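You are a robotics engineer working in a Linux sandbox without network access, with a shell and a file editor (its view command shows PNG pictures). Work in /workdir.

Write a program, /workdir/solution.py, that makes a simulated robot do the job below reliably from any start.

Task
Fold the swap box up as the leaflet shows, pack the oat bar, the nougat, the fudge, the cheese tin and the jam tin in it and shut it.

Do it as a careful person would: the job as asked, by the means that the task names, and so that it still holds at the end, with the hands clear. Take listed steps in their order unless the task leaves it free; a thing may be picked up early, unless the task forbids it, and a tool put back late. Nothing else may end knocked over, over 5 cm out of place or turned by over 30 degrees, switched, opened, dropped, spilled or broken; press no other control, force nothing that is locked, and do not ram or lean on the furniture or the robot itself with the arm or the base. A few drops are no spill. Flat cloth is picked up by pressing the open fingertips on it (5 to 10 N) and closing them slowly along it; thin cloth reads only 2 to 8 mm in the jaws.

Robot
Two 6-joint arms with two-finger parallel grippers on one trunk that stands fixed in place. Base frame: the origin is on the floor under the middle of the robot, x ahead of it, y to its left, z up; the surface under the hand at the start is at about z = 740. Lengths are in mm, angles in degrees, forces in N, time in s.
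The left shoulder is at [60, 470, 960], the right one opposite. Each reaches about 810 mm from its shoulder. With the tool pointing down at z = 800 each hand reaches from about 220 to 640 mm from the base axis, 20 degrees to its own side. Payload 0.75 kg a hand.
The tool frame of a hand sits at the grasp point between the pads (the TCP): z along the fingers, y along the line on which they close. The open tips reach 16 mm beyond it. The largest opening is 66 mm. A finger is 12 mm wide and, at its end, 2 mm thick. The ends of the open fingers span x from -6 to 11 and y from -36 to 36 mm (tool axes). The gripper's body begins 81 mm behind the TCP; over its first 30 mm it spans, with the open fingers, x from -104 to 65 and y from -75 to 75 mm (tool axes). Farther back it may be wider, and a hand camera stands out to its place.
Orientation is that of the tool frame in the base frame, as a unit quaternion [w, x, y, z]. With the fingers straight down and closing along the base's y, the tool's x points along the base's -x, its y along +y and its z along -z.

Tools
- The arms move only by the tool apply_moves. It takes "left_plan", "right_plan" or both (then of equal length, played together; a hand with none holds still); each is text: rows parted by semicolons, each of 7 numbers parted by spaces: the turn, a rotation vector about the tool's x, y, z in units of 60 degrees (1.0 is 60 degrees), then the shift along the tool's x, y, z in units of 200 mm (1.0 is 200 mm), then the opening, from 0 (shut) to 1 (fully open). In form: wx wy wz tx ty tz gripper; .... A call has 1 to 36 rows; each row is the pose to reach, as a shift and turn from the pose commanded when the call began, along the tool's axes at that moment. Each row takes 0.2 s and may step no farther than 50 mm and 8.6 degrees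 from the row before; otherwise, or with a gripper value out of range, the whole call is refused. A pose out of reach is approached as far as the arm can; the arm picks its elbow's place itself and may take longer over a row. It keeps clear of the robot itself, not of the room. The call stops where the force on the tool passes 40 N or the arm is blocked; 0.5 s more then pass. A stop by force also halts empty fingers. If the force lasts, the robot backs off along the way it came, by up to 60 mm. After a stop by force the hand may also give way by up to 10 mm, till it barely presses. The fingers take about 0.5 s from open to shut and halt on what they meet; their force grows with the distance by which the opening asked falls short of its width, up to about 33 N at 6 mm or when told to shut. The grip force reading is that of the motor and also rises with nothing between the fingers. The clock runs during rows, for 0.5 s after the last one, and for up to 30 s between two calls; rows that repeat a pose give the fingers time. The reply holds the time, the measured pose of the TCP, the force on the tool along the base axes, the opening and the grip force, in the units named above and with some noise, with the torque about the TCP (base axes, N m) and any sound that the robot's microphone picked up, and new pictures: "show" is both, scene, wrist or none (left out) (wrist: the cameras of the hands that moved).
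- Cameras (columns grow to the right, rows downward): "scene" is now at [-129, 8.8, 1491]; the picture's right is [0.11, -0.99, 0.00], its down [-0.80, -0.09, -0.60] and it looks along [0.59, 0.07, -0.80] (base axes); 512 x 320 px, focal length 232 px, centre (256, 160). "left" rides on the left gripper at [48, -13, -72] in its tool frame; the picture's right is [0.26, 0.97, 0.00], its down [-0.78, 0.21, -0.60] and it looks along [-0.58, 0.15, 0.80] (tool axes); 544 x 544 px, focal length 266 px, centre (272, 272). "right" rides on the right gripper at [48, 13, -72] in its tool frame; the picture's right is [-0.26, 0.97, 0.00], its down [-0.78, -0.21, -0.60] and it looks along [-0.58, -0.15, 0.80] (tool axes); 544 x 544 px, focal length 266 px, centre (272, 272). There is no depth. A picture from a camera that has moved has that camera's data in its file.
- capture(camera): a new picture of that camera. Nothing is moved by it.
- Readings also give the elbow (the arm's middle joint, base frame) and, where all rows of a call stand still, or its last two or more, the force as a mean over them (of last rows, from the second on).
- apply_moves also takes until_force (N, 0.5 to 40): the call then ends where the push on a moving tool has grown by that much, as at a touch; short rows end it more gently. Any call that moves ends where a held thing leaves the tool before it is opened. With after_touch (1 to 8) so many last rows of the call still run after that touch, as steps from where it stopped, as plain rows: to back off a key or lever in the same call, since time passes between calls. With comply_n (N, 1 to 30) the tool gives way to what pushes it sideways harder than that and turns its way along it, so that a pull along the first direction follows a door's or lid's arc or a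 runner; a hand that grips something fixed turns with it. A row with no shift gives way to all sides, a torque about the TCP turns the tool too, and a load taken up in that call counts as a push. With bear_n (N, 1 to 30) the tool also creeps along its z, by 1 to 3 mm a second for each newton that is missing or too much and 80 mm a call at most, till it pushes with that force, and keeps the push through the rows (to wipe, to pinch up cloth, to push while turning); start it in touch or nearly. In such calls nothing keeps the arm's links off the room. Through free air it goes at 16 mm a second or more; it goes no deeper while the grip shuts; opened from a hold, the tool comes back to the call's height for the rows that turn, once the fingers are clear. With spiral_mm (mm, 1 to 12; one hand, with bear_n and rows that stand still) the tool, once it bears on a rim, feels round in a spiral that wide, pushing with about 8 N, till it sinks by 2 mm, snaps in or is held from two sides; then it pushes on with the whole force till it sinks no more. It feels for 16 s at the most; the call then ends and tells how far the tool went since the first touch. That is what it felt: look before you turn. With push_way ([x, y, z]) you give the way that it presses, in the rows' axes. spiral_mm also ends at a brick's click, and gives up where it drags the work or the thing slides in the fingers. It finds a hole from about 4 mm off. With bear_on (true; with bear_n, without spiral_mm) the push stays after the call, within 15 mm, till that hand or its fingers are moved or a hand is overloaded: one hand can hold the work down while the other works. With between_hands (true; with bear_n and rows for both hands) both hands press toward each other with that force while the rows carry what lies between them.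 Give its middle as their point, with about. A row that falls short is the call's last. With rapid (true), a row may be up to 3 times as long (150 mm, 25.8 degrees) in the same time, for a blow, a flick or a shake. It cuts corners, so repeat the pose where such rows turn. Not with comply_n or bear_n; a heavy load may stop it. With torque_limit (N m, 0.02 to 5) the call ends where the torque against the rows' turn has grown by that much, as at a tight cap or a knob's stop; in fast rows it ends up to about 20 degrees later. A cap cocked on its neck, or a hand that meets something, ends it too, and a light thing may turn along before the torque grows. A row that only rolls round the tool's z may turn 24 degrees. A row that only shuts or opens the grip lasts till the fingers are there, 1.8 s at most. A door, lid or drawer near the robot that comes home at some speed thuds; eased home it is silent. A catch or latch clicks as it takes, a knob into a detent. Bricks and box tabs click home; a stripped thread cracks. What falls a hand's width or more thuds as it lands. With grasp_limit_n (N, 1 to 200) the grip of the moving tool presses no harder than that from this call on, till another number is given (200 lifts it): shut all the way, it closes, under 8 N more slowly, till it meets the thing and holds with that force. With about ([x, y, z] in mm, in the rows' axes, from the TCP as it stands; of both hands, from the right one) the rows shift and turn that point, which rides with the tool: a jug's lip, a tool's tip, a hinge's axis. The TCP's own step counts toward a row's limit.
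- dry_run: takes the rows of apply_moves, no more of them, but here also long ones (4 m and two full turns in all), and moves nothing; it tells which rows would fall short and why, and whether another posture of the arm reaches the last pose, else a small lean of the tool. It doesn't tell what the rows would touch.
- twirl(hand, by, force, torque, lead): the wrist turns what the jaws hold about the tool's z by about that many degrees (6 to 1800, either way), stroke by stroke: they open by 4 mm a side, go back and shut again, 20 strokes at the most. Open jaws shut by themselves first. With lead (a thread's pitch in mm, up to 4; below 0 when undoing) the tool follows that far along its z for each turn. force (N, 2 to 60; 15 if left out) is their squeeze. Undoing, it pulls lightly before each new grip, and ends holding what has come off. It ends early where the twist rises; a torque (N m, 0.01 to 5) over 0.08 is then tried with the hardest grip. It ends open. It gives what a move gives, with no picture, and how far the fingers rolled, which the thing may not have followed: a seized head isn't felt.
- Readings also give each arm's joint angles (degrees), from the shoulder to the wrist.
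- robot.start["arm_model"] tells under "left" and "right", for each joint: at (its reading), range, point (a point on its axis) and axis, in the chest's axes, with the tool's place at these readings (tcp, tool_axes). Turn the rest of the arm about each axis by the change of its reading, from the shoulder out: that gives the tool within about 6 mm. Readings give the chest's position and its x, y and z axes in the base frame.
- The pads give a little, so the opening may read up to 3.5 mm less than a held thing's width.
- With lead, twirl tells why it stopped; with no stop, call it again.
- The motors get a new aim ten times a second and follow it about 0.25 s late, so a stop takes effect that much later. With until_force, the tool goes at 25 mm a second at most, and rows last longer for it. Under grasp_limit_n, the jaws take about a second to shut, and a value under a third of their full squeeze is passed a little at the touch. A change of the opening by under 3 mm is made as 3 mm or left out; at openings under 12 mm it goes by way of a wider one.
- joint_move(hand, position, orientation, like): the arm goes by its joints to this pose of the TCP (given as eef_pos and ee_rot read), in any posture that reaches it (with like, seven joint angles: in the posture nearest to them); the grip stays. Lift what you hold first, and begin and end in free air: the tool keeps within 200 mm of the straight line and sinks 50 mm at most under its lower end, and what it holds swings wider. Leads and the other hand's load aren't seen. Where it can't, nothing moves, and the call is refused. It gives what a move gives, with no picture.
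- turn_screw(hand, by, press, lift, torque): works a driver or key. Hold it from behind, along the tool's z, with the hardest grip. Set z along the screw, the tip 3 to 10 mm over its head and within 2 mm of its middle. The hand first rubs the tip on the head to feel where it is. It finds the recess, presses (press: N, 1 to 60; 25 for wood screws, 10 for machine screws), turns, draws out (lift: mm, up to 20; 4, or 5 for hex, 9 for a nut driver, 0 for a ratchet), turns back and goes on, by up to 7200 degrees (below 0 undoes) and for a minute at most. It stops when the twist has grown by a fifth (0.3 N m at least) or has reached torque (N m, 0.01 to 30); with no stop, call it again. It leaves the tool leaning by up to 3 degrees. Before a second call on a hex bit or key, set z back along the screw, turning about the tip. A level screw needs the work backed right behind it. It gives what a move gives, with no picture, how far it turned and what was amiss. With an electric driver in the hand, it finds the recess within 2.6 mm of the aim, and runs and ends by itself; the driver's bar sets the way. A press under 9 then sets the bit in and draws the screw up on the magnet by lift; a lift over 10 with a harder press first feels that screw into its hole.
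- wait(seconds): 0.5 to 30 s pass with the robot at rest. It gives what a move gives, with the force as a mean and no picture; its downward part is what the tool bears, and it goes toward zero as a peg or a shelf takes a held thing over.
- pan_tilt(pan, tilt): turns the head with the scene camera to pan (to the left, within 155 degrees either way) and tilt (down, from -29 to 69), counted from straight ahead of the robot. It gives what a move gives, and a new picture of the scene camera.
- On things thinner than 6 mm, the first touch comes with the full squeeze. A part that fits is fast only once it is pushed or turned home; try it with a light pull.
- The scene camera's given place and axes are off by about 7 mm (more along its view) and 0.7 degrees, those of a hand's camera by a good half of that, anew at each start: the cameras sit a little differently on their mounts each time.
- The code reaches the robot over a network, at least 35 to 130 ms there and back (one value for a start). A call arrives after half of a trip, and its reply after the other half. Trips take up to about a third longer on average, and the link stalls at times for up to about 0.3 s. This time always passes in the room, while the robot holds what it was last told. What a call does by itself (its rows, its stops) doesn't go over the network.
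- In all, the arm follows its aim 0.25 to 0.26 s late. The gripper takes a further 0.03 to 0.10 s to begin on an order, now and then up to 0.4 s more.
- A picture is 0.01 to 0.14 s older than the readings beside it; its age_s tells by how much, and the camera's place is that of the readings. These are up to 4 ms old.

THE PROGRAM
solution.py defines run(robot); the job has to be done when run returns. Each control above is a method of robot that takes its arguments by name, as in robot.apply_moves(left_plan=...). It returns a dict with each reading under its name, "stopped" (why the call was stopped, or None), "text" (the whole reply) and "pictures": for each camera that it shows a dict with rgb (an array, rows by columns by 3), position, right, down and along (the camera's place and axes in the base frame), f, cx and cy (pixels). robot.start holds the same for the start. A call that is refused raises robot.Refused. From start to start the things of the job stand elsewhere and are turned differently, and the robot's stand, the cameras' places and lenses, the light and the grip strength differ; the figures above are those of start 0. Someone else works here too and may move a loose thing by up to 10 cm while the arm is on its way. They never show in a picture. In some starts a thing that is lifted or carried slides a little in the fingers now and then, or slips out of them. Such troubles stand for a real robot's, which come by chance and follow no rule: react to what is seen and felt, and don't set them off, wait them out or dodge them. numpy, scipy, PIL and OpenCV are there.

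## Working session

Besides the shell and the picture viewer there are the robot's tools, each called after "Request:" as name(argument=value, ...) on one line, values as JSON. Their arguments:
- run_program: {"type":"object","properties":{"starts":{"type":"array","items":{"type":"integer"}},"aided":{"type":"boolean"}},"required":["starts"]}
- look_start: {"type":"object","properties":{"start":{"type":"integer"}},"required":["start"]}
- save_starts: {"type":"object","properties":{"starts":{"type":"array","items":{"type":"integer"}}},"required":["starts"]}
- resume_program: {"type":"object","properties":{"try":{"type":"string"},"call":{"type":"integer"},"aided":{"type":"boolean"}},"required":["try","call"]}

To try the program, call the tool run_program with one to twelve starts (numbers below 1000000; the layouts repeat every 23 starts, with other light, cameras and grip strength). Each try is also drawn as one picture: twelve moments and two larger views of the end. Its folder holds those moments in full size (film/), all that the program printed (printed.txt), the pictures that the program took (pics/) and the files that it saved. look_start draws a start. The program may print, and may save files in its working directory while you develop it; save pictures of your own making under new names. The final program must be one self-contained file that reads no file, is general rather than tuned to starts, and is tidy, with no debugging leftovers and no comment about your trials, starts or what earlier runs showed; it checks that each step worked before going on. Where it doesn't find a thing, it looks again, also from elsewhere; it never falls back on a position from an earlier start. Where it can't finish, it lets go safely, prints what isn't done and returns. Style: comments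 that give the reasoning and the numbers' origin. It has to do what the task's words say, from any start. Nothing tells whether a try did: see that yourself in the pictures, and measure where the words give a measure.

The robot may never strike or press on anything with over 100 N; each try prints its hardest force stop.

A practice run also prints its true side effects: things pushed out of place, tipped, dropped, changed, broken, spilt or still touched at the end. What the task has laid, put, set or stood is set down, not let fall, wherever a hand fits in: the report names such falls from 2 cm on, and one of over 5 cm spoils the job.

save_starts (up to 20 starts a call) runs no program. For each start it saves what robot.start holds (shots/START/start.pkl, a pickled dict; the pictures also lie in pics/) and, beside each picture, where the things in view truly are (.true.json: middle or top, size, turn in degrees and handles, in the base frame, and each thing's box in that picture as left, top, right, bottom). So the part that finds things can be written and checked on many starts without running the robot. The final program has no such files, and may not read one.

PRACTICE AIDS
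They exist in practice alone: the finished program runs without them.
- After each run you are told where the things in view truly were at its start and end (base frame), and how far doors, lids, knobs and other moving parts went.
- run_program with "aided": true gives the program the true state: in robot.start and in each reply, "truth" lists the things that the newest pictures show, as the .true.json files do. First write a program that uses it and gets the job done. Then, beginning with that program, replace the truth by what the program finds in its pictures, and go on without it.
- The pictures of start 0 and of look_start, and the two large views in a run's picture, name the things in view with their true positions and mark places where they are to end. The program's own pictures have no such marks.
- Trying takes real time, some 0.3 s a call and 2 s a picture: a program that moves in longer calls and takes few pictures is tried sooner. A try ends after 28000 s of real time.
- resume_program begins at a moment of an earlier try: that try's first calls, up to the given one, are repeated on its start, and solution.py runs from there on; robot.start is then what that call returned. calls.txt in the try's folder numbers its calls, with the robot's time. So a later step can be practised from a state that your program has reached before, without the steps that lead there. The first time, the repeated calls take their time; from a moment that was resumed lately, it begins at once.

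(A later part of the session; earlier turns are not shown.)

Request:
run_program(starts=[59,22,48,49,52,54,55,21,51,53,36,42], aided=true)

```text
start 59: the program ran to its end; ended at 28 s after 26 calls; force stops 0; side effects: none; picture: runs/090_start59/film.png
truly, at the start (base frame, mm): swap box middle [414.0, 42.0, 741.0], turned 32.0 degrees; oat bar middle [308.0, -204.0, 749.0], turned -101.0 degrees; swap box inside top [413.0, 43.0, 743.0], turned 32.0 degrees; nougat middle [450.0, -224.0, 749.0], turned -92.0 degrees; fudge middle [531.0, -226.0, 748.0], turned -80.0 degrees; cheese tin middle [337.0, -312.0, 749.0], turned -101.0 degrees; jam tin middle [480.0, -319.0, 749.0], turned -40.0 degrees; swap box left side middle [308.0, -25.0, 741.0], turned to 0.0 degrees (shut 90.0, open 0.0); swap box left back ear middle [246.0, 73.0, 741.0], turned to 0.0 degrees (shut 90.0, open 0.0); swap box back wall middle [352.0, 140.0, 741.0], turned to -0.0 degrees (shut 90.0, open 0.0); swap box left front ear middle [370.0, -125.0, 741.0], turned to -0.0 degrees (shut 90.0, open 0.0); swap box front wall middle [476.0, -57.0, 741.0], turned to -0.0 degrees (shut 90.0, open 0.0); swap box wall top middle [491.0, -80.0, 741.0], turned to -0.0 degrees (shut 90.0, open 0.0); napkin middle [489.0, -580.0, 758.0], its own corners [[439.0, -492.0, 746.0], [400.0, -663.0, 746.0], [579.0, -679.0, 754.0], [580.0, -508.0, 746.0]], 34% lying open; wooden tray middle [490.0, -580.0, 755.0], turned -90.0 degrees; swap box inner wall middle [506.0, -103.0, 741.0], turned to -0.0 degrees (shut 90.0, open 0.0)
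truly, at the end (base frame, mm): swap box middle [414.0, 42.0, 741.0], turned 32.0 degrees; oat bar middle [308.0, -204.0, 749.0], turned -101.0 degrees; swap box inside top [413.0, 43.0, 743.0], turned 32.0 degrees; nougat middle [450.0, -224.0, 749.0], turned -92.0 degrees; fudge middle [531.0, -226.0, 748.0], turned -80.0 degrees; cheese tin middle [337.0, -312.0, 749.0], turned -101.0 degrees; jam tin middle [480.0, -319.0, 749.0], turned -40.0 degrees; swap box left front ear middle [370.0, -125.0, 741.0], turned to -0.0 degrees (shut 90.0, open 0.0); swap box inner wall middle [506.0, -103.0, 741.0], turned to -0.0 degrees (shut 90.0, open 0.0); swap box wall top middle [491.0, -80.0, 741.0], turned to -0.0 degrees (shut 90.0, open 0.0); swap box front wall middle [476.0, -57.0, 741.0], turned to -0.0 degrees (shut 90.0, open 0.0); swap box left side middle [308.0, -25.0, 741.0], turned to 0.0 degrees (shut 90.0, open 0.0); swap box right back ear middle [459.0, 207.0, 741.0], turned to 0.0 degrees (shut 90.0, open 0.0); swap box right front ear middle [583.0, 10.0, 741.0], turned to -0.0 degrees (shut 90.0, open 0.0); swap box right side middle [521.0, 109.0, 741.0], turned to 0.0 degrees (shut 90.0, open 0.0); box leaflet middle [736.0, 98.0, 873.0], turned -100.0 degrees
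truly, parts that move: swap box left side turns from 90 (shut) to 0 (open) degrees: 0 at the start, 0 to 0 on the way, 0 at the end; swap box left back ear turns from 90 (shut) to 0 (open) degrees: 0 at the start, 0 to 0 on the way, 0 at the end; swap box back wall turns from 90 (shut) to 0 (open) degrees: -0 at the start, -0 to -0 on the way, -0 at the end; swap box left front ear turns from 90 (shut) to 0 (open) degrees: -0 at the start, -0 to -0 on the way, -0 at the end; swap box front wall turns from 90 (shut) to 0 (open) degrees: -0 at the start, -0 to -0 on the way, -0 at the end; swap box wall top turns from 90 (shut) to 0 (open) degrees: -0 at the start, -0 to -0 on the way, -0 at the end; swap box inner wall turns from 90 (shut) to 0 (open) degrees: -0 at the start, -0 to -0 on the way, -0 at the end; swap box right side turns from 90 (shut) to 0 (open) degrees: 0 at the start, 0 to 0 on the way, 0 at the end
Backing off: stopped in row 12 (left hand): the arm was blocked; the commanded pose is now the measured one
Backing off: a pose is out of reach
Backing off: a pose is out of reach
Backing off: a pose is out of reach
Backing off: a pose is out of reach
Backing off: a pose is out of reach
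Backing off: a pose is out of reach
Backing off: a pose is out of reach
NOT DONE 0 finding the blank @ 24
The left hand stays where it is: a pose is out of reach

start 22: the program ran to its end; ended at 1315 s after 840 calls; force stops 0; side effects: none; picture: runs/090_start22/film.png
truly, at the start (base frame, mm): swap box middle [413.0, 82.0, 741.0], turned 21.0 degrees; oat bar middle [345.0, -227.0, 749.0], turned -54.0 degrees; swap box inside top [412.0, 84.0, 743.0], turned 21.0 degrees; nougat middle [439.0, -201.0, 749.0], turned -94.0 degrees; fudge middle [516.0, -241.0, 748.0], turned -107.0 degrees; cheese tin middle [433.0, -344.0, 749.0], turned -86.0 degrees; jam tin middle [514.0, -334.0, 749.0], turned -45.0 degrees; swap box left side middle [295.0, 36.0, 741.0], turned to 0.0 degrees (shut 90.0, open 0.0); swap box left front ear middle [338.0, -73.0, 741.0], turned to -0.0 degrees (shut 90.0, open 0.0); swap box left back ear middle [253.0, 144.0, 741.0], turned to 0.0 degrees (shut 90.0, open 0.0); swap box front wall middle [455.0, -26.0, 741.0], turned to -0.0 degrees (shut 90.0, open 0.0); swap box back wall middle [370.0, 191.0, 741.0], turned to -0.0 degrees (shut 90.0, open 0.0); swap box wall top middle [465.0, -52.0, 741.0], turned to -0.0 degrees (shut 90.0, open 0.0); swap box inner wall middle [475.0, -77.0, 741.0], turned to -0.0 degrees (shut 90.0, open 0.0); napkin middle [489.0, -580.0, 758.0], its own corners [[439.0, -492.0, 746.0], [400.0, -663.0, 746.0], [579.0, -679.0, 754.0], [580.0, -508.0, 746.0]], 34% lying open; wooden tray middle [490.0, -580.0, 755.0], turned -90.0 degrees
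truly, at the end (base frame, mm): swap box middle [342.0, 45.0, 741.0], turned 2.0 degrees; oat bar middle [286.0, 78.0, 752.0], turned -88.0 degrees; swap box inside top [342.0, 47.0, 743.0], turned 2.0 degrees; nougat middle [396.0, 84.0, 752.0], turned -88.0 degrees; fudge middle [343.0, 89.0, 751.0], turned -88.0 degrees; cheese tin middle [303.0, 1.0, 752.0], turned -84.0 degrees; jam tin middle [394.0, 6.0, 752.0], turned -43.0 degrees; swap box wall top middle [345.0, -44.0, 791.0], turned to 84.3 degrees (shut 90.0, open 0.0); swap box front wall middle [346.0, -47.0, 766.0], turned to 89.5 degrees (shut 90.0, open 0.0); swap box inner wall middle [345.0, -40.0, 767.0], turned to 95.1 degrees (shut 90.0, open 0.0); swap box lid flap middle [345.0, -35.0, 764.0], turned to 84.9 degrees (shut 90.0, open 0.0); swap box lid middle [342.0, 52.0, 787.0], turned to 94.5 degrees (shut 90.0, open 0.0); swap box right side middle [443.0, 49.0, 766.0], turned to 89.7 degrees (shut 90.0, open 0.0); swap box right lid wing middle [436.0, 53.0, 768.0], turned to 96.7 degrees (shut 90.0, open 0.0); swap box left side middle [241.0, 41.0, 766.0], turned to 90.3 degrees (shut 90.0, open 0.0); swap box left lid wing middle [247.0, 45.0, 768.0], turned to 97.1 degrees (shut 90.0, open 0.0)
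truly, parts that move: swap box left side turns from 90 (shut) to 0 (open) degrees: 0 at the start, 0 to 161.4 on the way, 90.3 at the end; swap box left front ear turns from 90 (shut) to 0 (open) degrees: -0 at the start, -78.9 to 172 on the way, 89.6 at the end; swap box left back ear turns from 90 (shut) to 0 (open) degrees: 0 at the start, -78.9 to 172 on the way, 89.5 at the end; swap box front wall turns from 90 (shut) to 0 (open) degrees: -0 at the start, -0.5 to 90.7 on the way, 89.5 at the end; swap box back wall turns from 90 (shut) to 0 (open) degrees: -0 at the start, -2.3 to 90.5 on the way, 87.7 at the end; swap box wall top turns from 90 (shut) to 0 (open) degrees: -0 at the start, -0.7 to 98 on the way, 84.3 at the end; swap box inner wall turns from 90 (shut) to 0 (open) degrees: -0 at the start, -0.4 to 108.4 on the way, 95.1 at the end; swap box right front ear turns from 90 (shut) to 0 (open) degrees: -0 at the start, -78.9 to 172 on the way, 89.6 at the end
DONE

start 48: the program ran to its end; ended at 1352 s after 820 calls; force stops 0; side effects: none; picture: runs/090_start48/film.png
truly, at the start (base frame, mm): swap box middle [411.0, 85.0, 741.0], turned -2.0 degrees; oat bar middle [289.0, -210.0, 749.0], turned -102.0 degrees; swap box inside top [411.0, 87.0, 743.0], turned -2.0 degrees; nougat middle [416.0, -238.0, 749.0], turned -116.0 degrees; fudge middle [505.0, -202.0, 748.0], turned -102.0 degrees; cheese tin middle [319.0, -335.0, 749.0], turned -100.0 degrees; jam tin middle [585.0, -281.0, 749.0], turned -76.0 degrees; swap box left side middle [285.0, 90.0, 741.0], turned to 0.0 degrees (shut 90.0, open 0.0); swap box left front ear middle [281.0, -28.0, 741.0], turned to -0.0 degrees (shut 90.0, open 0.0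); swap box front wall middle [407.0, -31.0, 741.0], turned to -0.0 degrees (shut 90.0, open 0.0); swap box wall top middle [406.0, -59.0, 741.0], turned to -0.0 degrees (shut 90.0, open 0.0); swap box inner wall middle [405.0, -86.0, 741.0], turned to 0.0 degrees (shut 90.0, open 0.0); swap box left back ear middle [289.0, 205.0, 741.0], turned to 0.0 degrees (shut 90.0, open 0.0); swap box back wall middle [415.0, 201.0, 741.0], turned to -0.0 degrees (shut 90.0, open 0.0); swap box right side middle [537.0, 81.0, 741.0], turned to 0.0 degrees (shut 90.0, open 0.0); swap box right front ear middle [533.0, -37.0, 741.0], turned to -0.0 degrees (shut 90.0, open 0.0)
truly, at the end (base frame, mm): swap box middle [328.0, 49.0, 741.0], turned 4.0 degrees; oat bar middle [266.0, 79.0, 752.0], turned -86.0 degrees; swap box inside top [328.0, 51.0, 743.0], turned 4.0 degrees; nougat middle [381.0, 91.0, 752.0], turned -86.0 degrees; fudge middle [322.0, 91.0, 751.0], turned -86.0 degrees; cheese tin middle [283.0, 1.0, 752.0], turned -97.0 degrees; jam tin middle [373.0, 6.0, 752.0], turned -74.0 degrees; swap box wall top middle [334.0, -39.0, 791.0], turned to 82.2 degrees (shut 90.0, open 0.0); swap box front wall middle [334.0, -43.0, 766.0], turned to 89.5 degrees (shut 90.0, open 0.0); swap box inner wall middle [334.0, -36.0, 767.0], turned to 96.8 degrees (shut 90.0, open 0.0); swap box lid flap middle [333.0, -31.0, 765.0], turned to 85.7 degrees (shut 90.0, open 0.0); swap box lid middle [327.0, 56.0, 788.0], turned to 94.1 degrees (shut 90.0, open 0.0); swap box right side middle [429.0, 56.0, 766.0], turned to 90.8 degrees (shut 90.0, open 0.0); swap box right lid wing middle [422.0, 59.0, 769.0], turned to 98.6 degrees (shut 90.0, open 0.0); swap box left side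 middle [227.0, 42.0, 766.0], turned to 90.6 degrees (shut 90.0, open 0.0); swap box left lid wing middle [233.0, 47.0, 769.0], turned to 97.4 degrees (shut 90.0, open 0.0)
truly, parts that move: swap box left side turns from 90 (shut) to 0 (open) degrees: 0 at the start, 0 to 160.2 on the way, 90.6 at the end; swap box left front ear turns from 90 (shut) to 0 (open) degrees: -0 at the start, -75.6 to 172 on the way, 89.6 at the end; swap box front wall turns from 90 (shut) to 0 (open) degrees: -0 at the start, -0.5 to 90.9 on the way, 89.5 at the end; swap box wall top turns from 90 (shut) to 0 (open) degrees: -0 at the start, -0.5 to 97.9 on the way, 82.2 at the end; swap box inner wall turns from 90 (shut) to 0 (open) degrees: 0 at the start, -0.2 to 110.6 on the way, 96.8 at the end; swap box left back ear turns from 90 (shut) to 0 (open) degrees: 0 at the start, -75.6 to 172 on the way, 92 at the end; swap box back wall turns from 90 (shut) to 0 (open) degrees: -0 at the start, -2.3 to 90.6 on the way, 87.8 at the end; swap box right side turns from 90 (shut) to 0 (open) degrees: 0 at the start, 0 to 161 on the way, 90.8 at the end
DONE

start 49: the program ran to its end; ended at 1307 s after 841 calls; force stops 0; side effects: none; picture: runs/090_start49/film.png
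truly, at the start (base frame, mm): swap box middle [367.0, 98.0, 741.0], turned 4.0 degrees; oat bar middle [361.0, -179.0, 749.0], turned -107.0 degrees; swap box inside top [367.0, 100.0, 743.0], turned 4.0 degrees; nougat middle [462.0, -176.0, 749.0], turned -98.0 degrees; fudge middle [536.0, -118.0, 748.0], turned -63.0 degrees; cheese tin middle [328.0, -335.0, 749.0], turned -85.0 degrees; jam tin middle [451.0, -337.0, 749.0], turned -95.0 degrees; swap box front wall middle [375.0, -18.0, 741.0], turned to -0.0 degrees (shut 90.0, open 0.0); swap box wall top middle [377.0, -46.0, 741.0], turned to -0.0 degrees (shut 90.0, open 0.0); swap box inner wall middle [379.0, -73.0, 741.0], turned to 0.0 degrees (shut 90.0, open 0.0); swap box left front ear middle [250.0, -28.0, 741.0], turned to -0.0 degrees (shut 90.0, open 0.0); swap box left side middle [241.0, 89.0, 741.0], turned to 0.0 degrees (shut 90.0, open 0.0); swap box right front ear middle [501.0, -10.0, 741.0], turned to -0.0 degrees (shut 90.0, open 0.0); swap box right side middle [493.0, 107.0, 741.0], turned to 0.0 degrees (shut 90.0, open 0.0); swap box back wall middle [359.0, 214.0, 741.0], turned to -0.0 degrees (shut 90.0, open 0.0); swap box left back ear middle [233.0, 205.0, 741.0], turned to 0.0 degrees (shut 90.0, open 0.0)
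truly, at the end (base frame, mm): swap box middle [342.0, 46.0, 741.0], turned 4.0 degrees; oat bar middle [286.0, 79.0, 752.0], turned -87.0 degrees; swap box inside top [342.0, 47.0, 743.0], turned 4.0 degrees; nougat middle [396.0, 82.0, 752.0], turned -88.0 degrees; fudge middle [338.0, 91.0, 751.0], turned -88.0 degrees; cheese tin middle [299.0, 0.0, 752.0], turned -82.0 degrees; jam tin middle [386.0, 5.0, 752.0], turned -92.0 degrees; swap box wall top middle [348.0, -43.0, 791.0], turned to 83.2 degrees (shut 90.0, open 0.0); swap box front wall middle [348.0, -46.0, 766.0], turned to 89.5 degrees (shut 90.0, open 0.0); swap box inner wall middle [347.0, -39.0, 767.0], turned to 95.9 degrees (shut 90.0, open 0.0); swap box lid flap middle [347.0, -35.0, 764.0], turned to 85.4 degrees (shut 90.0, open 0.0); swap box lid middle [342.0, 52.0, 787.0], turned to 94.4 degrees (shut 90.0, open 0.0); swap box right side middle [443.0, 52.0, 766.0], turned to 90.9 degrees (shut 90.0, open 0.0); swap box right lid wing middle [436.0, 56.0, 768.0], turned to 97.5 degrees (shut 90.0, open 0.0); swap box left side middle [241.0, 39.0, 766.0], turned to 91.0 degrees (shut 90.0, open 0.0); swap box left lid wing middle [247.0, 44.0, 768.0], turned to 97.3 degrees (shut 90.0, open 0.0)
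truly, parts that move: swap box front wall turns from 90 (shut) to 0 (open) degrees: -0 at the start, -1.5 to 91.8 on the way, 89.5 at the end; swap box wall top turns from 90 (shut) to 0 (open) degrees: -0 at the start, -0.5 to 97.7 on the way, 83.2 at the end; swap box inner wall turns from 90 (shut) to 0 (open) degrees: 0 at the start, -0.2 to 109.5 on the way, 95.9 at the end; swap box left front ear turns from 90 (shut) to 0 (open) degrees: -0 at the start, -75.5 to 172 on the way, 89.6 at the end; swap box left side turns from 90 (shut) to 0 (open) degrees: 0 at the start, 0 to 160.1 on the way, 91 at the end; swap box right front ear turns from 90 (shut) to 0 (open) degrees: -0 at the start, -76.4 to 172 on the way, 89.6 at the end; swap box right side turns from 90 (shut) to 0 (open) degrees: 0 at the start, 0 to 160.3 on the way, 90.9 at the end; swap box back wall turns from 90 (shut) to 0 (open) degrees: -0 at the start, -2.3 to 90.6 on the way, 87.8 at the end
DONE

start 52: the program ran to its end; ended at 1361 s after 833 calls; force stops 0; side effects: none; picture: runs/090_start52/film.png
truly, at the start (base frame, mm): swap box middle [458.0, 55.0, 741.0], turned 7.0 degrees; oat bar middle [346.0, -203.0, 749.0], turned -112.0 degrees; swap box inside top [457.0, 57.0, 743.0], turned 7.0 degrees; nougat middle [494.0, -229.0, 749.0], turned -87.0 degrees; fudge middle [573.0, -208.0, 748.0], turned -71.0 degrees; cheese tin middle [310.0, -368.0, 749.0], turned -108.0 degrees; jam tin middle [505.0, -368.0, 749.0], turned -56.0 degrees; swap box left side middle [332.0, 40.0, 741.0], turned to 0.0 degrees (shut 90.0, open 0.0); swap box left back ear middle [319.0, 155.0, 741.0], turned to 0.0 degrees (shut 90.0, open 0.0); swap box left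 front ear middle [346.0, -76.0, 741.0], turned to -0.0 degrees (shut 90.0, open 0.0); swap box front wall middle [471.0, -60.0, 741.0], turned to -0.0 degrees (shut 90.0, open 0.0); swap box back wall middle [444.0, 171.0, 741.0], turned to -0.0 degrees (shut 90.0, open 0.0); swap box wall top middle [475.0, -88.0, 741.0], turned to -0.0 degrees (shut 90.0, open 0.0); swap box inner wall middle [478.0, -115.0, 741.0], turned to 0.0 degrees (shut 90.0, open 0.0); swap box left lid wing middle [315.0, 270.0, 741.0], turned to 0.0 degrees (shut 90.0, open 0.0); swap box right side middle [583.0, 70.0, 741.0], turned to 0.0 degrees (shut 90.0, open 0.0)
truly, at the end (base frame, mm): swap box middle [333.0, 46.0, 741.0], turned 1.0 degrees; oat bar middle [279.0, 75.0, 752.0], turned -89.0 degrees; swap box inside top [333.0, 48.0, 743.0], turned 1.0 degrees; nougat middle [388.0, 82.0, 752.0], turned -89.0 degrees; fudge middle [334.0, 90.0, 751.0], turned -89.0 degrees; cheese tin middle [292.0, 0.0, 752.0], turned -107.0 degrees; jam tin middle [381.0, 3.0, 752.0], turned -55.0 degrees; swap box wall top middle [335.0, -43.0, 791.0], turned to 82.5 degrees (shut 90.0, open 0.0); swap box front wall middle [335.0, -46.0, 766.0], turned to 89.5 degrees (shut 90.0, open 0.0); swap box inner wall middle [335.0, -39.0, 767.0], turned to 96.5 degrees (shut 90.0, open 0.0); swap box lid flap middle [335.0, -34.0, 764.0], turned to 85.2 degrees (shut 90.0, open 0.0); swap box lid middle [333.0, 53.0, 787.0], turned to 94.6 degrees (shut 90.0, open 0.0); swap box right side middle [434.0, 48.0, 766.0], turned to 90.8 degrees (shut 90.0, open 0.0); swap box right lid wing middle [428.0, 53.0, 768.0], turned to 97.4 degrees (shut 90.0, open 0.0); video camera middle [430.0, 500.0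, 780.0], turned -90.0 degrees; swap box left lid wing middle [240.0, 48.0, 768.0], turned to 100.3 degrees (shut 90.0, open 0.0)
truly, parts that move: swap box left side turns from 90 (shut) to 0 (open) degrees: 0 at the start, 0 to 159.8 on the way, 90.9 at the end; swap box left back ear turns from 90 (shut) to 0 (open) degrees: 0 at the start, -74.3 to 172 on the way, 89.5 at the end; swap box left front ear turns from 90 (shut) to 0 (open) degrees: -0 at the start, -74.4 to 172 on the way, 89.6 at the end; swap box front wall turns from 90 (shut) to 0 (open) degrees: -0 at the start, -0.9 to 90.8 on the way, 89.5 at the end; swap box back wall turns from 90 (shut) to 0 (open) degrees: -0 at the start, -2.3 to 90.6 on the way, 87.6 at the end; swap box wall top turns from 90 (shut) to 0 (open) degrees: -0 at the start, -0.5 to 98.2 on the way, 82.5 at the end; swap box inner wall turns from 90 (shut) to 0 (open) degrees: 0 at the start, -0.2 to 110.4 on the way, 96.5 at the end; swap box left lid wing turns from 90 (shut) to 0 (open) degrees: 0 at the start, -0.2 to 172 on the way, 100.3 at the end
DONE

start 54: the program ran to its end; ended at 1372 s after 856 calls; force stops 0; side effects: none; picture: runs/090_start54/film.png
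truly, at the start (base frame, mm): swap box middle [462.0, 86.0, 741.0], turned -14.0 degrees; oat bar middle [299.0, -237.0, 749.0], turned -102.0 degrees; swap box inside top [462.0, 88.0, 743.0], turned -14.0 degrees; nougat middle [428.0, -199.0, 749.0], turned -84.0 degrees; fudge middle [571.0, -197.0, 748.0], turned -61.0 degrees; cheese tin middle [380.0, -296.0, 749.0], turned -73.0 degrees; jam tin middle [493.0, -344.0, 749.0], turned -71.0 degrees; napkin middle [489.0, -580.0, 758.0], its own corners [[439.0, -492.0, 746.0], [400.0, -663.0, 746.0], [579.0, -679.0, 754.0], [580.0, -508.0, 746.0]], 34% lying open; wooden tray middle [490.0, -580.0, 755.0], turned -90.0 degrees; swap box left front ear middle [311.0, 3.0, 741.0], turned to -0.0 degrees (shut 90.0, open 0.0); swap box left side middle [340.0, 117.0, 741.0], turned to 0.0 degrees (shut 90.0, open 0.0); swap box inner wall middle [420.0, -80.0, 741.0], turned to 0.0 degrees (shut 90.0, open 0.0); swap box front wall middle [434.0, -26.0, 741.0], turned to -0.0 degrees (shut 90.0, open 0.0); swap box wall top middle [427.0, -53.0, 741.0], turned to -0.0 degrees (shut 90.0, open 0.0); swap box right front ear middle [556.0, -58.0, 741.0], turned to -0.0 degrees (shut 90.0, open 0.0); swap box left back ear middle [368.0, 229.0, 741.0], turned to 0.0 degrees (shut 90.0, open 0.0)
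truly, at the end (base frame, mm): swap box middle [329.0, 48.0, 741.0], turned 3.0 degrees; oat bar middle [270.0, 77.0, 752.0], turned -87.0 degrees; swap box inside top [329.0, 49.0, 743.0], turned 3.0 degrees; nougat middle [384.0, 83.0, 752.0], turned -86.0 degrees; fudge middle [326.0, 97.0, 751.0], turned 93.0 degrees; cheese tin middle [289.0, 2.0, 752.0], turned -71.0 degrees; jam tin middle [378.0, 4.0, 752.0], turned -69.0 degrees; swap box wall top middle [333.0, -41.0, 791.0], turned to 83.1 degrees (shut 90.0, open 0.0); swap box front wall middle [333.0, -44.0, 766.0], turned to 89.5 degrees (shut 90.0, open 0.0); swap box inner wall middle [333.0, -37.0, 767.0], turned to 96.0 degrees (shut 90.0, open 0.0); swap box lid flap middle [333.0, -32.0, 764.0], turned to 85.6 degrees (shut 90.0, open 0.0); swap box lid middle [328.0, 55.0, 787.0], turned to 94.3 degrees (shut 90.0, open 0.0); swap box right side middle [430.0, 53.0, 766.0], turned to 89.7 degrees (shut 90.0, open 0.0); swap box right lid wing middle [423.0, 57.0, 768.0], turned to 97.7 degrees (shut 90.0, open 0.0); swap box left side middle [228.0, 43.0, 766.0], turned to 90.5 degrees (shut 90.0, open 0.0); swap box left lid wing middle [234.0, 47.0, 768.0], turned to 98.5 degrees (shut 90.0, open 0.0)
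truly, parts that move: swap box left front ear turns from 90 (shut) to 0 (open) degrees: -0 at the start, -74.7 to 172.1 on the way, 89.6 at the end; swap box left side turns from 90 (shut) to 0 (open) degrees: 0 at the start, 0 to 159.9 on the way, 90.5 at the end; swap box inner wall turns from 90 (shut) to 0 (open) degrees: 0 at the start, -0.3 to 110.5 on the way, 96 at the end; swap box front wall turns from 90 (shut) to 0 (open) degrees: -0 at the start, -0.2 to 90.8 on the way, 89.5 at the end; swap box wall top turns from 90 (shut) to 0 (open) degrees: -0 at the start, -0.6 to 97.9 on the way, 83.1 at the end; swap box right front ear turns from 90 (shut) to 0 (open) degrees: -0 at the start, -78.8 to 172 on the way, 89.6 at the end; swap box left back ear turns from 90 (shut) to 0 (open) degrees: 0 at the start, -74.6 to 172 on the way, 93.3 at the end; swap box right side turns from 90 (shut) to 0 (open) degrees: 0 at the start, 0 to 161.3 on the way, 89.7 at the end
DONE

start 55: the program ran to its end; ended at 1404 s after 853 calls; force stops 0; side effects: none; picture: runs/090_start55/film.png
truly, at the start (base frame, mm): swap box middle [425.0, 46.0, 741.0], turned 26.0 degrees; oat bar middle [278.0, -175.0, 749.0], turned -89.0 degrees; swap box inside top [424.0, 47.0, 743.0], turned 26.0 degrees; nougat middle [375.0, -233.0, 749.0], turned -75.0 degrees; fudge middle [534.0, -214.0, 748.0], turned -109.0 degrees; cheese tin middle [342.0, -323.0, 749.0], turned -77.0 degrees; jam tin middle [495.0, -328.0, 749.0], turned -103.0 degrees; swap box left side middle [312.0, -10.0, 741.0], turned to 0.0 degrees (shut 90.0, open 0.0); swap box left back ear middle [261.0, 94.0, 741.0], turned to 0.0 degrees (shut 90.0, open 0.0); swap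 box back wall middle [373.0, 150.0, 741.0], turned to -0.0 degrees (shut 90.0, open 0.0); swap box left front ear middle [364.0, -115.0, 741.0], turned to -0.0 degrees (shut 90.0, open 0.0); swap box front wall middle [476.0, -59.0, 741.0], turned to -0.0 degrees (shut 90.0, open 0.0); swap box left lid wing middle [219.0, 201.0, 741.0], turned to 0.0 degrees (shut 90.0, open 0.0); swap box wall top middle [489.0, -84.0, 741.0], turned to -0.0 degrees (shut 90.0, open 0.0); swap box right side middle [538.0, 101.0, 741.0], turned to 0.0 degrees (shut 90.0, open 0.0); swap box lid middle [324.0, 249.0, 741.0], turned to 0.0 degrees (shut 90.0, open 0.0)
truly, at the end (base frame, mm): swap box middle [334.0, 51.0, 741.0], turned 2.0 degrees; oat bar middle [278.0, 82.0, 752.0], turned -88.0 degrees; swap box inside top [334.0, 52.0, 743.0], turned 2.0 degrees; nougat middle [388.0, 88.0, 752.0], turned -87.0 degrees; fudge middle [334.0, 93.0, 751.0], turned -88.0 degrees; cheese tin middle [294.0, 7.0, 752.0], turned -75.0 degrees; jam tin middle [382.0, 8.0, 752.0], turned -100.0 degrees; swap box wall top middle [338.0, -38.0, 791.0], turned to 82.5 degrees (shut 90.0, open 0.0); swap box front wall middle [338.0, -41.0, 766.0], turned to 89.5 degrees (shut 90.0, open 0.0); swap box inner wall middle [338.0, -34.0, 767.0], turned to 96.6 degrees (shut 90.0, open 0.0); swap box lid flap middle [338.0, -30.0, 764.0], turned to 85.5 degrees (shut 90.0, open 0.0); swap box lid middle [334.0, 57.0, 787.0], turned to 94.3 degrees (shut 90.0, open 0.0); swap box right side middle [436.0, 55.0, 766.0], turned to 90.1 degrees (shut 90.0, open 0.0); swap box right lid wing middle [428.0, 59.0, 768.0], turned to 98.4 degrees (shut 90.0, open 0.0); swap box left side middle [233.0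, 47.0, 766.0], turned to 90.7 degrees (shut 90.0, open 0.0); swap box left lid wing middle [240.0, 51.0, 768.0], turned to 98.6 degrees (shut 90.0, open 0.0)
truly, parts that move: swap box left side turns from 90 (shut) to 0 (open) degrees: 0 at the start, 0 to 161.1 on the way, 90.7 at the end; swap box left back ear turns from 90 (shut) to 0 (open) degrees: 0 at the start, -78.3 to 172 on the way, 91.1 at the end; swap box back wall turns from 90 (shut) to 0 (open) degrees: -0 at the start, -3.9 to 90.5 on the way, 87.7 at the end; swap box left front ear turns from 90 (shut) to 0 (open) degrees: -0 at the start, -78.4 to 172.1 on the way, 89.6 at the end; swap box front wall turns from 90 (shut) to 0 (open) degrees: -0 at the start, -0.7 to 91.3 on the way, 89.5 at the end; swap box left lid wing turns from 90 (shut) to 0 (open) degrees: 0 at the start, 0 to 172 on the way, 98.6 at the end; swap box wall top turns from 90 (shut) to 0 (open) degrees: -0 at the start, -0.7 to 98.6 on the way, 82.5 at the end; swap box right side turns from 90 (shut) to 0 (open) degrees: 0 at the start, 0 to 160.4 on the way, 90.1 at the end
DONE

start 21: the program ran to its end; ended at 1348 s after 873 calls; force stops 0; side effects: none; picture: runs/090_start21/film.png
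truly, at the start (base frame, mm): swap box middle [417.0, 109.0, 741.0], turned 15.0 degrees; oat bar middle [287.0, -239.0, 749.0], turned -99.0 degrees; swap box inside top [416.0, 110.0, 743.0], turned 15.0 degrees; nougat middle [393.0, -229.0, 749.0], turned -107.0 degrees; fudge middle [480.0, -195.0, 748.0], turned -115.0 degrees; cheese tin middle [335.0, -351.0, 749.0], turned -96.0 degrees; jam tin middle [507.0, -309.0, 749.0], turned -88.0 degrees; swap box left side middle [295.0, 75.0, 741.0], turned to 0.0 degrees (shut 90.0, open 0.0); swap box left front ear middle [327.0, -38.0, 741.0], turned to -0.0 degrees (shut 90.0, open 0.0); swap box front wall middle [448.0, -3.0, 741.0], turned to -0.0 degrees (shut 90.0, open 0.0); swap box wall top middle [455.0, -30.0, 741.0], turned to -0.0 degrees (shut 90.0, open 0.0); swap box left back ear middle [264.0, 187.0, 741.0], turned to 0.0 degrees (shut 90.0, open 0.0); swap box inner wall middle [463.0, -57.0, 741.0], turned to 0.0 degrees (shut 90.0, open 0.0); swap box back wall middle [386.0, 221.0, 741.0], turned to -0.0 degrees (shut 90.0, open 0.0); napkin middle [439.0, -580.0, 758.0], its own corners [[389.0, -492.0, 746.0], [350.0, -663.0, 746.0], [529.0, -679.0, 754.0], [530.0, -508.0, 746.0]], 34% lying open; wooden tray middle [440.0, -580.0, 755.0], turned -90.0 degrees
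truly, at the end (base frame, mm): swap box middle [347.0, 42.0, 741.0], turned 3.0 degrees; oat bar middle [289.0, 76.0, 752.0], turned -87.0 degrees; swap box inside top [347.0, 44.0, 743.0], turned 3.0 degrees; nougat middle [401.0, 80.0, 752.0], turned -87.0 degrees; fudge middle [344.0, 86.0, 751.0], turned -87.0 degrees; cheese tin middle [305.0, -5.0, 752.0], turned -80.0 degrees; jam tin middle [394.0, -1.0, 752.0], turned -86.0 degrees; swap box wall top middle [351.0, -46.0, 791.0], turned to 81.9 degrees (shut 90.0, open 0.0); swap box front wall middle [352.0, -49.0, 766.0], turned to 89.5 degrees (shut 90.0, open 0.0); swap box inner wall middle [351.0, -42.0, 767.0], turned to 97.1 degrees (shut 90.0, open 0.0); swap box lid flap middle [351.0, -38.0, 764.0], turned to 85.2 degrees (shut 90.0, open 0.0); swap box lid middle [347.0, 50.0, 787.0], turned to 94.5 degrees (shut 90.0, open 0.0); swap box right side middle [448.0, 47.0, 766.0], turned to 90.6 degrees (shut 90.0, open 0.0); swap box right lid wing middle [441.0, 51.0, 768.0], turned to 97.7 degrees (shut 90.0, open 0.0); swap box left side middle [246.0, 38.0, 766.0], turned to 90.9 degrees (shut 90.0, open 0.0); swap box left lid wing middle [252.0, 42.0, 768.0], turned to 97.0 degrees (shut 90.0, open 0.0)
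truly, parts that move: swap box left side turns from 90 (shut) to 0 (open) degrees: 0 at the start, 0 to 161.4 on the way, 90.9 at the end; swap box left front ear turns from 90 (shut) to 0 (open) degrees: -0 at the start, -78.9 to 172.1 on the way, 89.6 at the end; swap box front wall turns from 90 (shut) to 0 (open) degrees: -0 at the start, -0.8 to 90.8 on the way, 89.5 at the end; swap box wall top turns from 90 (shut) to 0 (open) degrees: -0 at the start, -0.7 to 98.5 on the way, 81.9 at the end; swap box left back ear turns from 90 (shut) to 0 (open) degrees: 0 at the start, -78.9 to 172 on the way, 89.5 at the end; swap box inner wall turns from 90 (shut) to 0 (open) degrees: 0 at the start, -0.3 to 111.1 on the way, 97.1 at the end; swap box back wall turns from 90 (shut) to 0 (open) degrees: -0 at the start, -2.3 to 90.6 on the way, 87.6 at the end; swap box right front ear turns from 90 (shut) to 0 (open) degrees: -0 at the start, -78.9 to 172 on the way, 89.6 at the end
Backing off: the cheese tin isn't in the jaws
DONE

start 51: the program ran to its end; ended at 1356 s after 855 calls; force stops 0; side effects: none; picture: runs/090_start51/film.png
truly, at the start (base frame, mm): swap box middle [319.0, 101.0, 741.0], turned 7.0 degrees; oat bar middle [302.0, -193.0, 749.0], turned -68.0 degrees; swap box inside top [319.0, 103.0, 743.0], turned 7.0 degrees; nougat middle [382.0, -195.0, 749.0], turned -113.0 degrees; fudge middle [504.0, -124.0, 748.0], turned -54.0 degrees; cheese tin middle [357.0, -323.0, 749.0], turned -102.0 degrees; jam tin middle [459.0, -329.0, 749.0], turned -96.0 degrees; swap box front wall middle [333.0, -14.0, 741.0], turned to -0.0 degrees (shut 90.0, open 0.0); swap box wall top middle [337.0, -42.0, 741.0],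 turned to -0.0 degrees (shut 90.0, open 0.0); swap box inner wall middle [340.0, -69.0, 741.0], turned to -0.0 degrees (shut 90.0, open 0.0); swap box right front ear middle [459.0, 0.0, 741.0], turned to -0.0 degrees (shut 90.0, open 0.0); swap box right side middle [444.0, 116.0, 741.0], turned to 0.0 degrees (shut 90.0, open 0.0); swap box left front ear middle [208.0, -31.0, 741.0], turned to -0.0 degrees (shut 90.0, open 0.0); swap box left side middle [194.0, 86.0, 741.0], turned to 0.0 degrees (shut 90.0, open 0.0); swap box back wall middle [305.0, 216.0, 741.0], turned to -0.0 degrees (shut 90.0, open 0.0); swap box right back ear middle [430.0, 231.0, 741.0], turned to 0.0 degrees (shut 90.0, open 0.0)
truly, at the end (base frame, mm): swap box middle [337.0, 49.0, 741.0], turned 4.0 degrees; oat bar middle [279.0, 82.0, 752.0], turned -86.0 degrees; swap box inside top [337.0, 50.0, 743.0], turned 4.0 degrees; nougat middle [391.0, 84.0, 752.0], turned -85.0 degrees; fudge middle [333.0, 91.0, 751.0], turned -86.0 degrees; cheese tin middle [294.0, 1.0, 752.0], turned -98.0 degrees; jam tin middle [385.0, 5.0, 752.0], turned -92.0 degrees; swap box wall top middle [343.0, -40.0, 791.0], turned to 83.4 degrees (shut 90.0, open 0.0); swap box front wall middle [343.0, -43.0, 766.0], turned to 89.5 degrees (shut 90.0, open 0.0); swap box inner wall middle [343.0, -36.0, 767.0], turned to 96.1 degrees (shut 90.0, open 0.0); swap box lid flap middle [343.0, -31.0, 764.0], turned to 84.7 degrees (shut 90.0, open 0.0); swap box lid middle [337.0, 56.0, 787.0], turned to 94.6 degrees (shut 90.0, open 0.0); swap box right side middle [438.0, 56.0, 766.0], turned to 90.0 degrees (shut 90.0, open 0.0); swap box right lid wing middle [431.0, 60.0, 768.0], turned to 97.5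 degrees (shut 90.0, open 0.0); swap box left side middle [236.0, 42.0, 766.0], turned to 91.1 degrees (shut 90.0, open 0.0); swap box left lid wing middle [243.0, 47.0, 768.0], turned to 99.4 degrees (shut 90.0, open 0.0)
truly, parts that move: swap box front wall turns from 90 (shut) to 0 (open) degrees: -0 at the start, -0.2 to 90.8 on the way, 89.5 at the end; swap box wall top turns from 90 (shut) to 0 (open) degrees: -0 at the start, -0.7 to 98 on the way, 83.4 at the end; swap box inner wall turns from 90 (shut) to 0 (open) degrees: -0 at the start, -0.3 to 110.7 on the way, 96.1 at the end; swap box right front ear turns from 90 (shut) to 0 (open) degrees: -0 at the start, -76.5 to 172 on the way, 89.6 at the end; swap box right side turns from 90 (shut) to 0 (open) degrees: 0 at the start, 0 to 160.3 on the way, 90 at the end; swap box left front ear turns from 90 (shut) to 0 (open) degrees: -0 at the start, -78.9 to 172 on the way, 89.6 at the end; swap box left side turns from 90 (shut) to 0 (open) degrees: 0 at the start, 0 to 161.4 on the way, 91.1 at the end; swap box back wall turns from 90 (shut) to 0 (open) degrees: -0 at the start, -2.3 to 90.6 on the way, 87.6 at the end
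DONE

start 53: the program ran to its end; ended at 1366 s after 836 calls; force stops 0; side effects: none; picture: runs/090_start53/film.png
truly, at the start (base frame, mm): swap box middle [425.0, 68.0, 741.0], turned 6.0 degrees; oat bar middle [356.0, -241.0, 749.0], turned -75.0 degrees; swap box inside top [425.0, 70.0, 743.0], turned 6.0 degrees; nougat middle [465.0, -305.0, 749.0], turned -89.0 degrees; fudge middle [507.0, -183.0, 748.0], turned -73.0 degrees; cheese tin middle [425.0, -398.0, 749.0], turned -78.0 degrees; jam tin middle [532.0, -383.0, 749.0], turned -99.0 degrees; swap box left side middle [300.0, 54.0, 741.0], turned to 0.0 degrees (shut 90.0, open 0.0); swap box left front ear middle [312.0, -63.0, 741.0], turned to -0.0 degrees (shut 90.0, open 0.0); napkin middle [489.0, -630.0, 758.0], its own corners [[439.0, -542.0, 746.0], [400.0, -713.0, 746.0], [579.0, -729.0, 754.0], [580.0, -558.0, 746.0]], 34% lying open; wooden tray middle [490.0, -630.0, 755.0], turned -90.0 degrees; swap box front wall middle [438.0, -48.0, 741.0], turned to -0.0 degrees (shut 90.0, open 0.0); swap box left back ear middle [287.0, 169.0, 741.0], turned to 0.0 degrees (shut 90.0, open 0.0); swap box wall top middle [441.0, -75.0, 741.0], turned to -0.0 degrees (shut 90.0, open 0.0); swap box inner wall middle [444.0, -103.0, 741.0], turned to 0.0 degrees (shut 90.0, open 0.0); swap box back wall middle [412.0, 183.0, 741.0], turned to -0.0 degrees (shut 90.0, open 0.0)
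truly, at the end (base frame, mm): swap box middle [331.0, 50.0, 741.0], turned 3.0 degrees; oat bar middle [273.0, 78.0, 752.0], turned -87.0 degrees; swap box inside top [331.0, 52.0, 743.0], turned 3.0 degrees; nougat middle [385.0, 86.0, 752.0], turned -87.0 degrees; fudge middle [328.0, 91.0, 751.0], turned -87.0 degrees; cheese tin middle [285.0, 3.0, 752.0], turned -75.0 degrees; jam tin middle [377.0, 4.0, 752.0], turned -98.0 degrees; swap box wall top middle [336.0, -39.0, 791.0], turned to 82.9 degrees (shut 90.0, open 0.0); swap box front wall middle [336.0, -42.0, 766.0], turned to 89.5 degrees (shut 90.0, open 0.0); swap box inner wall middle [336.0, -35.0, 767.0], turned to 96.2 degrees (shut 90.0, open 0.0); swap box lid flap middle [336.0, -30.0, 764.0], turned to 85.2 degrees (shut 90.0, open 0.0); swap box lid middle [331.0, 57.0, 787.0], turned to 94.6 degrees (shut 90.0, open 0.0); swap box right side middle [433.0, 55.0, 766.0], turned to 90.4 degrees (shut 90.0, open 0.0); swap box right lid wing middle [425.0, 59.0, 768.0], turned to 99.1 degrees (shut 90.0, open 0.0); video camera middle [430.0, 500.0, 780.0], turned -90.0 degrees; swap box left side middle [230.0, 44.0, 766.0], turned to 91.1 degrees (shut 90.0, open 0.0)
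truly, parts that move: swap box left side turns from 90 (shut) to 0 (open) degrees: 0 at the start, 0 to 161.2 on the way, 91.1 at the end; swap box left front ear turns from 90 (shut) to 0 (open) degrees: -0 at the start, -78.9 to 172.1 on the way, 89.6 at the end; swap box front wall turns from 90 (shut) to 0 (open) degrees: -0 at the start, -2.7 to 90.7 on the way, 89.5 at the end; swap box left back ear turns from 90 (shut) to 0 (open) degrees: 0 at the start, -78.9 to 172 on the way, 89.5 at the end; swap box wall top turns from 90 (shut) to 0 (open) degrees: -0 at the start, -0.6 to 98 on the way, 82.9 at the end; swap box inner wall turns from 90 (shut) to 0 (open) degrees: 0 at the start, -0.3 to 110.7 on the way, 96.2 at the end; swap box back wall turns from 90 (shut) to 0 (open) degrees: -0 at the start, -2.4 to 90.6 on the way, 87.6 at the end; swap box right front ear turns from 90 (shut) to 0 (open) degrees: -0 at the start, -76 to 172.1 on the way, 89.6 at the end
DONE

start 36: the program ran to its end; ended at 1441 s after 909 calls; force stops 0; side effects: none; picture: runs/090_start36/film.png
truly, at the start (base frame, mm): swap box middle [414.0, 42.0, 741.0], turned 32.0 degrees; oat bar middle [308.0, -204.0, 749.0], turned -101.0 degrees; swap box inside top [413.0, 43.0, 743.0], turned 32.0 degrees; nougat middle [450.0, -224.0, 749.0], turned -92.0 degrees; fudge middle [531.0, -226.0, 748.0], turned -80.0 degrees; cheese tin middle [337.0, -312.0, 749.0], turned -101.0 degrees; jam tin middle [480.0, -319.0, 749.0], turned -40.0 degrees; swap box left side middle [308.0, -25.0, 741.0], turned to 0.0 degrees (shut 90.0, open 0.0); swap box back wall middle [352.0, 140.0, 741.0], turned to -0.0 degrees (shut 90.0, open 0.0); swap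 box left back ear middle [246.0, 73.0, 741.0], turned to 0.0 degrees (shut 90.0, open 0.0); swap box front wall middle [476.0, -57.0, 741.0], turned to -0.0 degrees (shut 90.0, open 0.0); swap box left front ear middle [370.0, -125.0, 741.0], turned to -0.0 degrees (shut 90.0, open 0.0); swap box wall top middle [491.0, -80.0, 741.0], turned to -0.0 degrees (shut 90.0, open 0.0); napkin middle [489.0, -580.0, 758.0], its own corners [[439.0, -492.0, 746.0], [400.0, -663.0, 746.0], [579.0, -679.0, 754.0], [580.0, -508.0, 746.0]], 34% lying open; swap box right side middle [521.0, 109.0, 741.0], turned to 0.0 degrees (shut 90.0, open 0.0); wooden tray middle [490.0, -580.0, 755.0], turned -90.0 degrees
truly, at the end (base frame, mm): swap box middle [344.0, 38.0, 741.0], turned 3.0 degrees; oat bar middle [289.0, 71.0, 752.0], turned -87.0 degrees; swap box inside top [344.0, 40.0, 743.0], turned 3.0 degrees; nougat middle [398.0, 78.0, 752.0], turned -87.0 degrees; fudge middle [343.0, 78.0, 751.0], turned -87.0 degrees; cheese tin middle [306.0, -6.0, 752.0], turned -98.0 degrees; jam tin middle [396.0, -5.0, 752.0], turned -38.0 degrees; swap box wall top middle [349.0, -50.0, 791.0], turned to 82.2 degrees (shut 90.0, open 0.0); swap box front wall middle [349.0, -53.0, 766.0], turned to 89.5 degrees (shut 90.0, open 0.0); swap box inner wall middle [349.0, -46.0, 767.0], turned to 96.9 degrees (shut 90.0, open 0.0); swap box lid flap middle [348.0, -42.0, 764.0], turned to 85.3 degrees (shut 90.0, open 0.0); swap box lid middle [344.0, 45.0, 787.0], turned to 94.5 degrees (shut 90.0, open 0.0); swap box right side middle [446.0, 43.0, 766.0], turned to 90.0 degrees (shut 90.0, open 0.0); swap box right lid wing middle [438.0, 48.0, 768.0], turned to 97.6 degrees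 (shut 90.0, open 0.0); swap box left side middle [243.0, 33.0, 766.0], turned to 90.2 degrees (shut 90.0, open 0.0); swap box left lid wing middle [249.0, 38.0, 768.0], turned to 96.6 degrees (shut 90.0, open 0.0)
truly, parts that move: swap box left side turns from 90 (shut) to 0 (open) degrees: 0 at the start, 0 to 160.9 on the way, 90.2 at the end; swap box back wall turns from 90 (shut) to 0 (open) degrees: -0 at the start, -2.3 to 90.6 on the way, 87.6 at the end; swap box left back ear turns from 90 (shut) to 0 (open) degrees: 0 at the start, -77.9 to 172 on the way, 89.5 at the end; swap box front wall turns from 90 (shut) to 0 (open) degrees: -0 at the start, -0.3 to 91.2 on the way, 89.5 at the end; swap box left front ear turns from 90 (shut) to 0 (open) degrees: -0 at the start, -78 to 172 on the way, 89.6 at the end; swap box wall top turns from 90 (shut) to 0 (open) degrees: -0 at the start, -0.6 to 97.8 on the way, 82.2 at the end; swap box right side turns from 90 (shut) to 0 (open) degrees: 0 at the start, 0 to 160.8 on the way, 90 at the end; swap box inner wall turns from 90 (shut) to 0 (open) degrees: -0 at the start, -0.4 to 110.2 on the way, 96.9 at the end
DONE

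start 42: the program ran to its end; ended at 1354 s after 849 calls; force stops 0; side effects: none; picture: runs/090_start42/film.png
truly, at the start (base frame, mm): swap box middle [399.0, 43.0, 741.0], turned -6.0 degrees; oat bar middle [251.0, -218.0, 749.0], turned -101.0 degrees; swap box inside top [399.0, 45.0, 743.0], turned -6.0 degrees; nougat middle [337.0, -236.0, 749.0], turned -87.0 degrees; fudge middle [445.0, -271.0, 748.0], turned -67.0 degrees; cheese tin middle [318.0, -361.0, 749.0], turned -91.0 degrees; jam tin middle [529.0, -291.0, 749.0], turned -75.0 degrees; swap box left side middle [274.0, 56.0, 741.0], turned to 0.0 degrees (shut 90.0, open 0.0); swap box left front ear middle [262.0, -61.0, 741.0], turned to -0.0 degrees (shut 90.0, open 0.0); napkin middle [439.0, -580.0, 758.0], its own corners [[389.0, -492.0, 746.0], [350.0, -663.0, 746.0], [529.0, -679.0, 754.0], [530.0, -508.0, 746.0]], 34% lying open; swap box front wall middle [388.0, -72.0, 741.0], turned to -0.0 degrees (shut 90.0, open 0.0); wooden tray middle [440.0, -580.0, 755.0], turned -90.0 degrees; swap box wall top middle [385.0, -100.0, 741.0], turned to -0.0 degrees (shut 90.0, open 0.0); swap box inner wall middle [383.0, -127.0, 741.0], turned to 0.0 degrees (shut 90.0, open 0.0); swap box left back ear middle [285.0, 171.0, 741.0], turned to 0.0 degrees (shut 90.0, open 0.0); swap box back wall middle [410.0, 159.0, 741.0], turned to -0.0 degrees (shut 90.0, open 0.0)
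truly, at the end (base frame, mm): swap box middle [338.0, 47.0, 741.0], turned 2.0 degrees; oat bar middle [278.0, 79.0, 752.0], turned -88.0 degrees; swap box inside top [338.0, 49.0, 743.0], turned 2.0 degrees; nougat middle [391.0, 85.0, 752.0], turned -87.0 degrees; fudge middle [336.0, 85.0, 751.0], turned -88.0 degrees; cheese tin middle [296.0, -1.0, 752.0], turned -87.0 degrees; jam tin middle [384.0, 3.0, 752.0], turned -75.0 degrees; swap box wall top middle [341.0, -41.0, 791.0], turned to 82.2 degrees (shut 90.0, open 0.0); swap box front wall middle [341.0, -45.0, 766.0], turned to 89.5 degrees (shut 90.0, open 0.0); swap box inner wall middle [341.0, -37.0, 767.0], turned to 96.9 degrees (shut 90.0, open 0.0); swap box lid flap middle [341.0, -33.0, 764.0], turned to 85.4 degrees (shut 90.0, open 0.0); swap box lid middle [338.0, 54.0, 787.0], turned to 94.4 degrees (shut 90.0, open 0.0); swap box right side middle [439.0, 51.0, 766.0], turned to 90.1 degrees (shut 90.0, open 0.0); swap box right lid wing middle [432.0, 55.0, 768.0], turned to 98.2 degrees (shut 90.0, open 0.0); swap box left side middle [237.0, 43.0, 766.0], turned to 90.4 degrees (shut 90.0, open 0.0); swap box left lid wing middle [243.0, 48.0, 768.0], turned to 97.2 degrees (shut 90.0, open 0.0)
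truly, parts that move: swap box left side turns from 90 (shut) to 0 (open) degrees: 0 at the start, 0 to 159.9 on the way, 90.4 at the end; swap box left front ear turns from 90 (shut) to 0 (open) degrees: -0 at the start, -74.9 to 172.1 on the way, 89.6 at the end; swap box front wall turns from 90 (shut) to 0 (open) degrees: -0 at the start, -1.5 to 91.4 on the way, 89.5 at the end; swap box wall top turns from 90 (shut) to 0 (open) degrees: -0 at the start, -0.5 to 98 on the way, 82.2 at the end; swap box inner wall turns from 90 (shut) to 0 (open) degrees: 0 at the start, -0.2 to 110.5 on the way, 96.9 at the end; swap box left back ear turns from 90 (shut) to 0 (open) degrees: 0 at the start, -74.9 to 172 on the way, 91.8 at the end; swap box back wall turns from 90 (shut) to 0 (open) degrees: -0 at the start, -2.3 to 90.6 on the way, 87.8 at the end; swap box right front ear turns from 90 (shut) to 0 (open) degrees: -0 at the start, -76 to 172.1 on the way, 89.6 at the end
Backing off: the fudge isn't in the jaws
DONE
```

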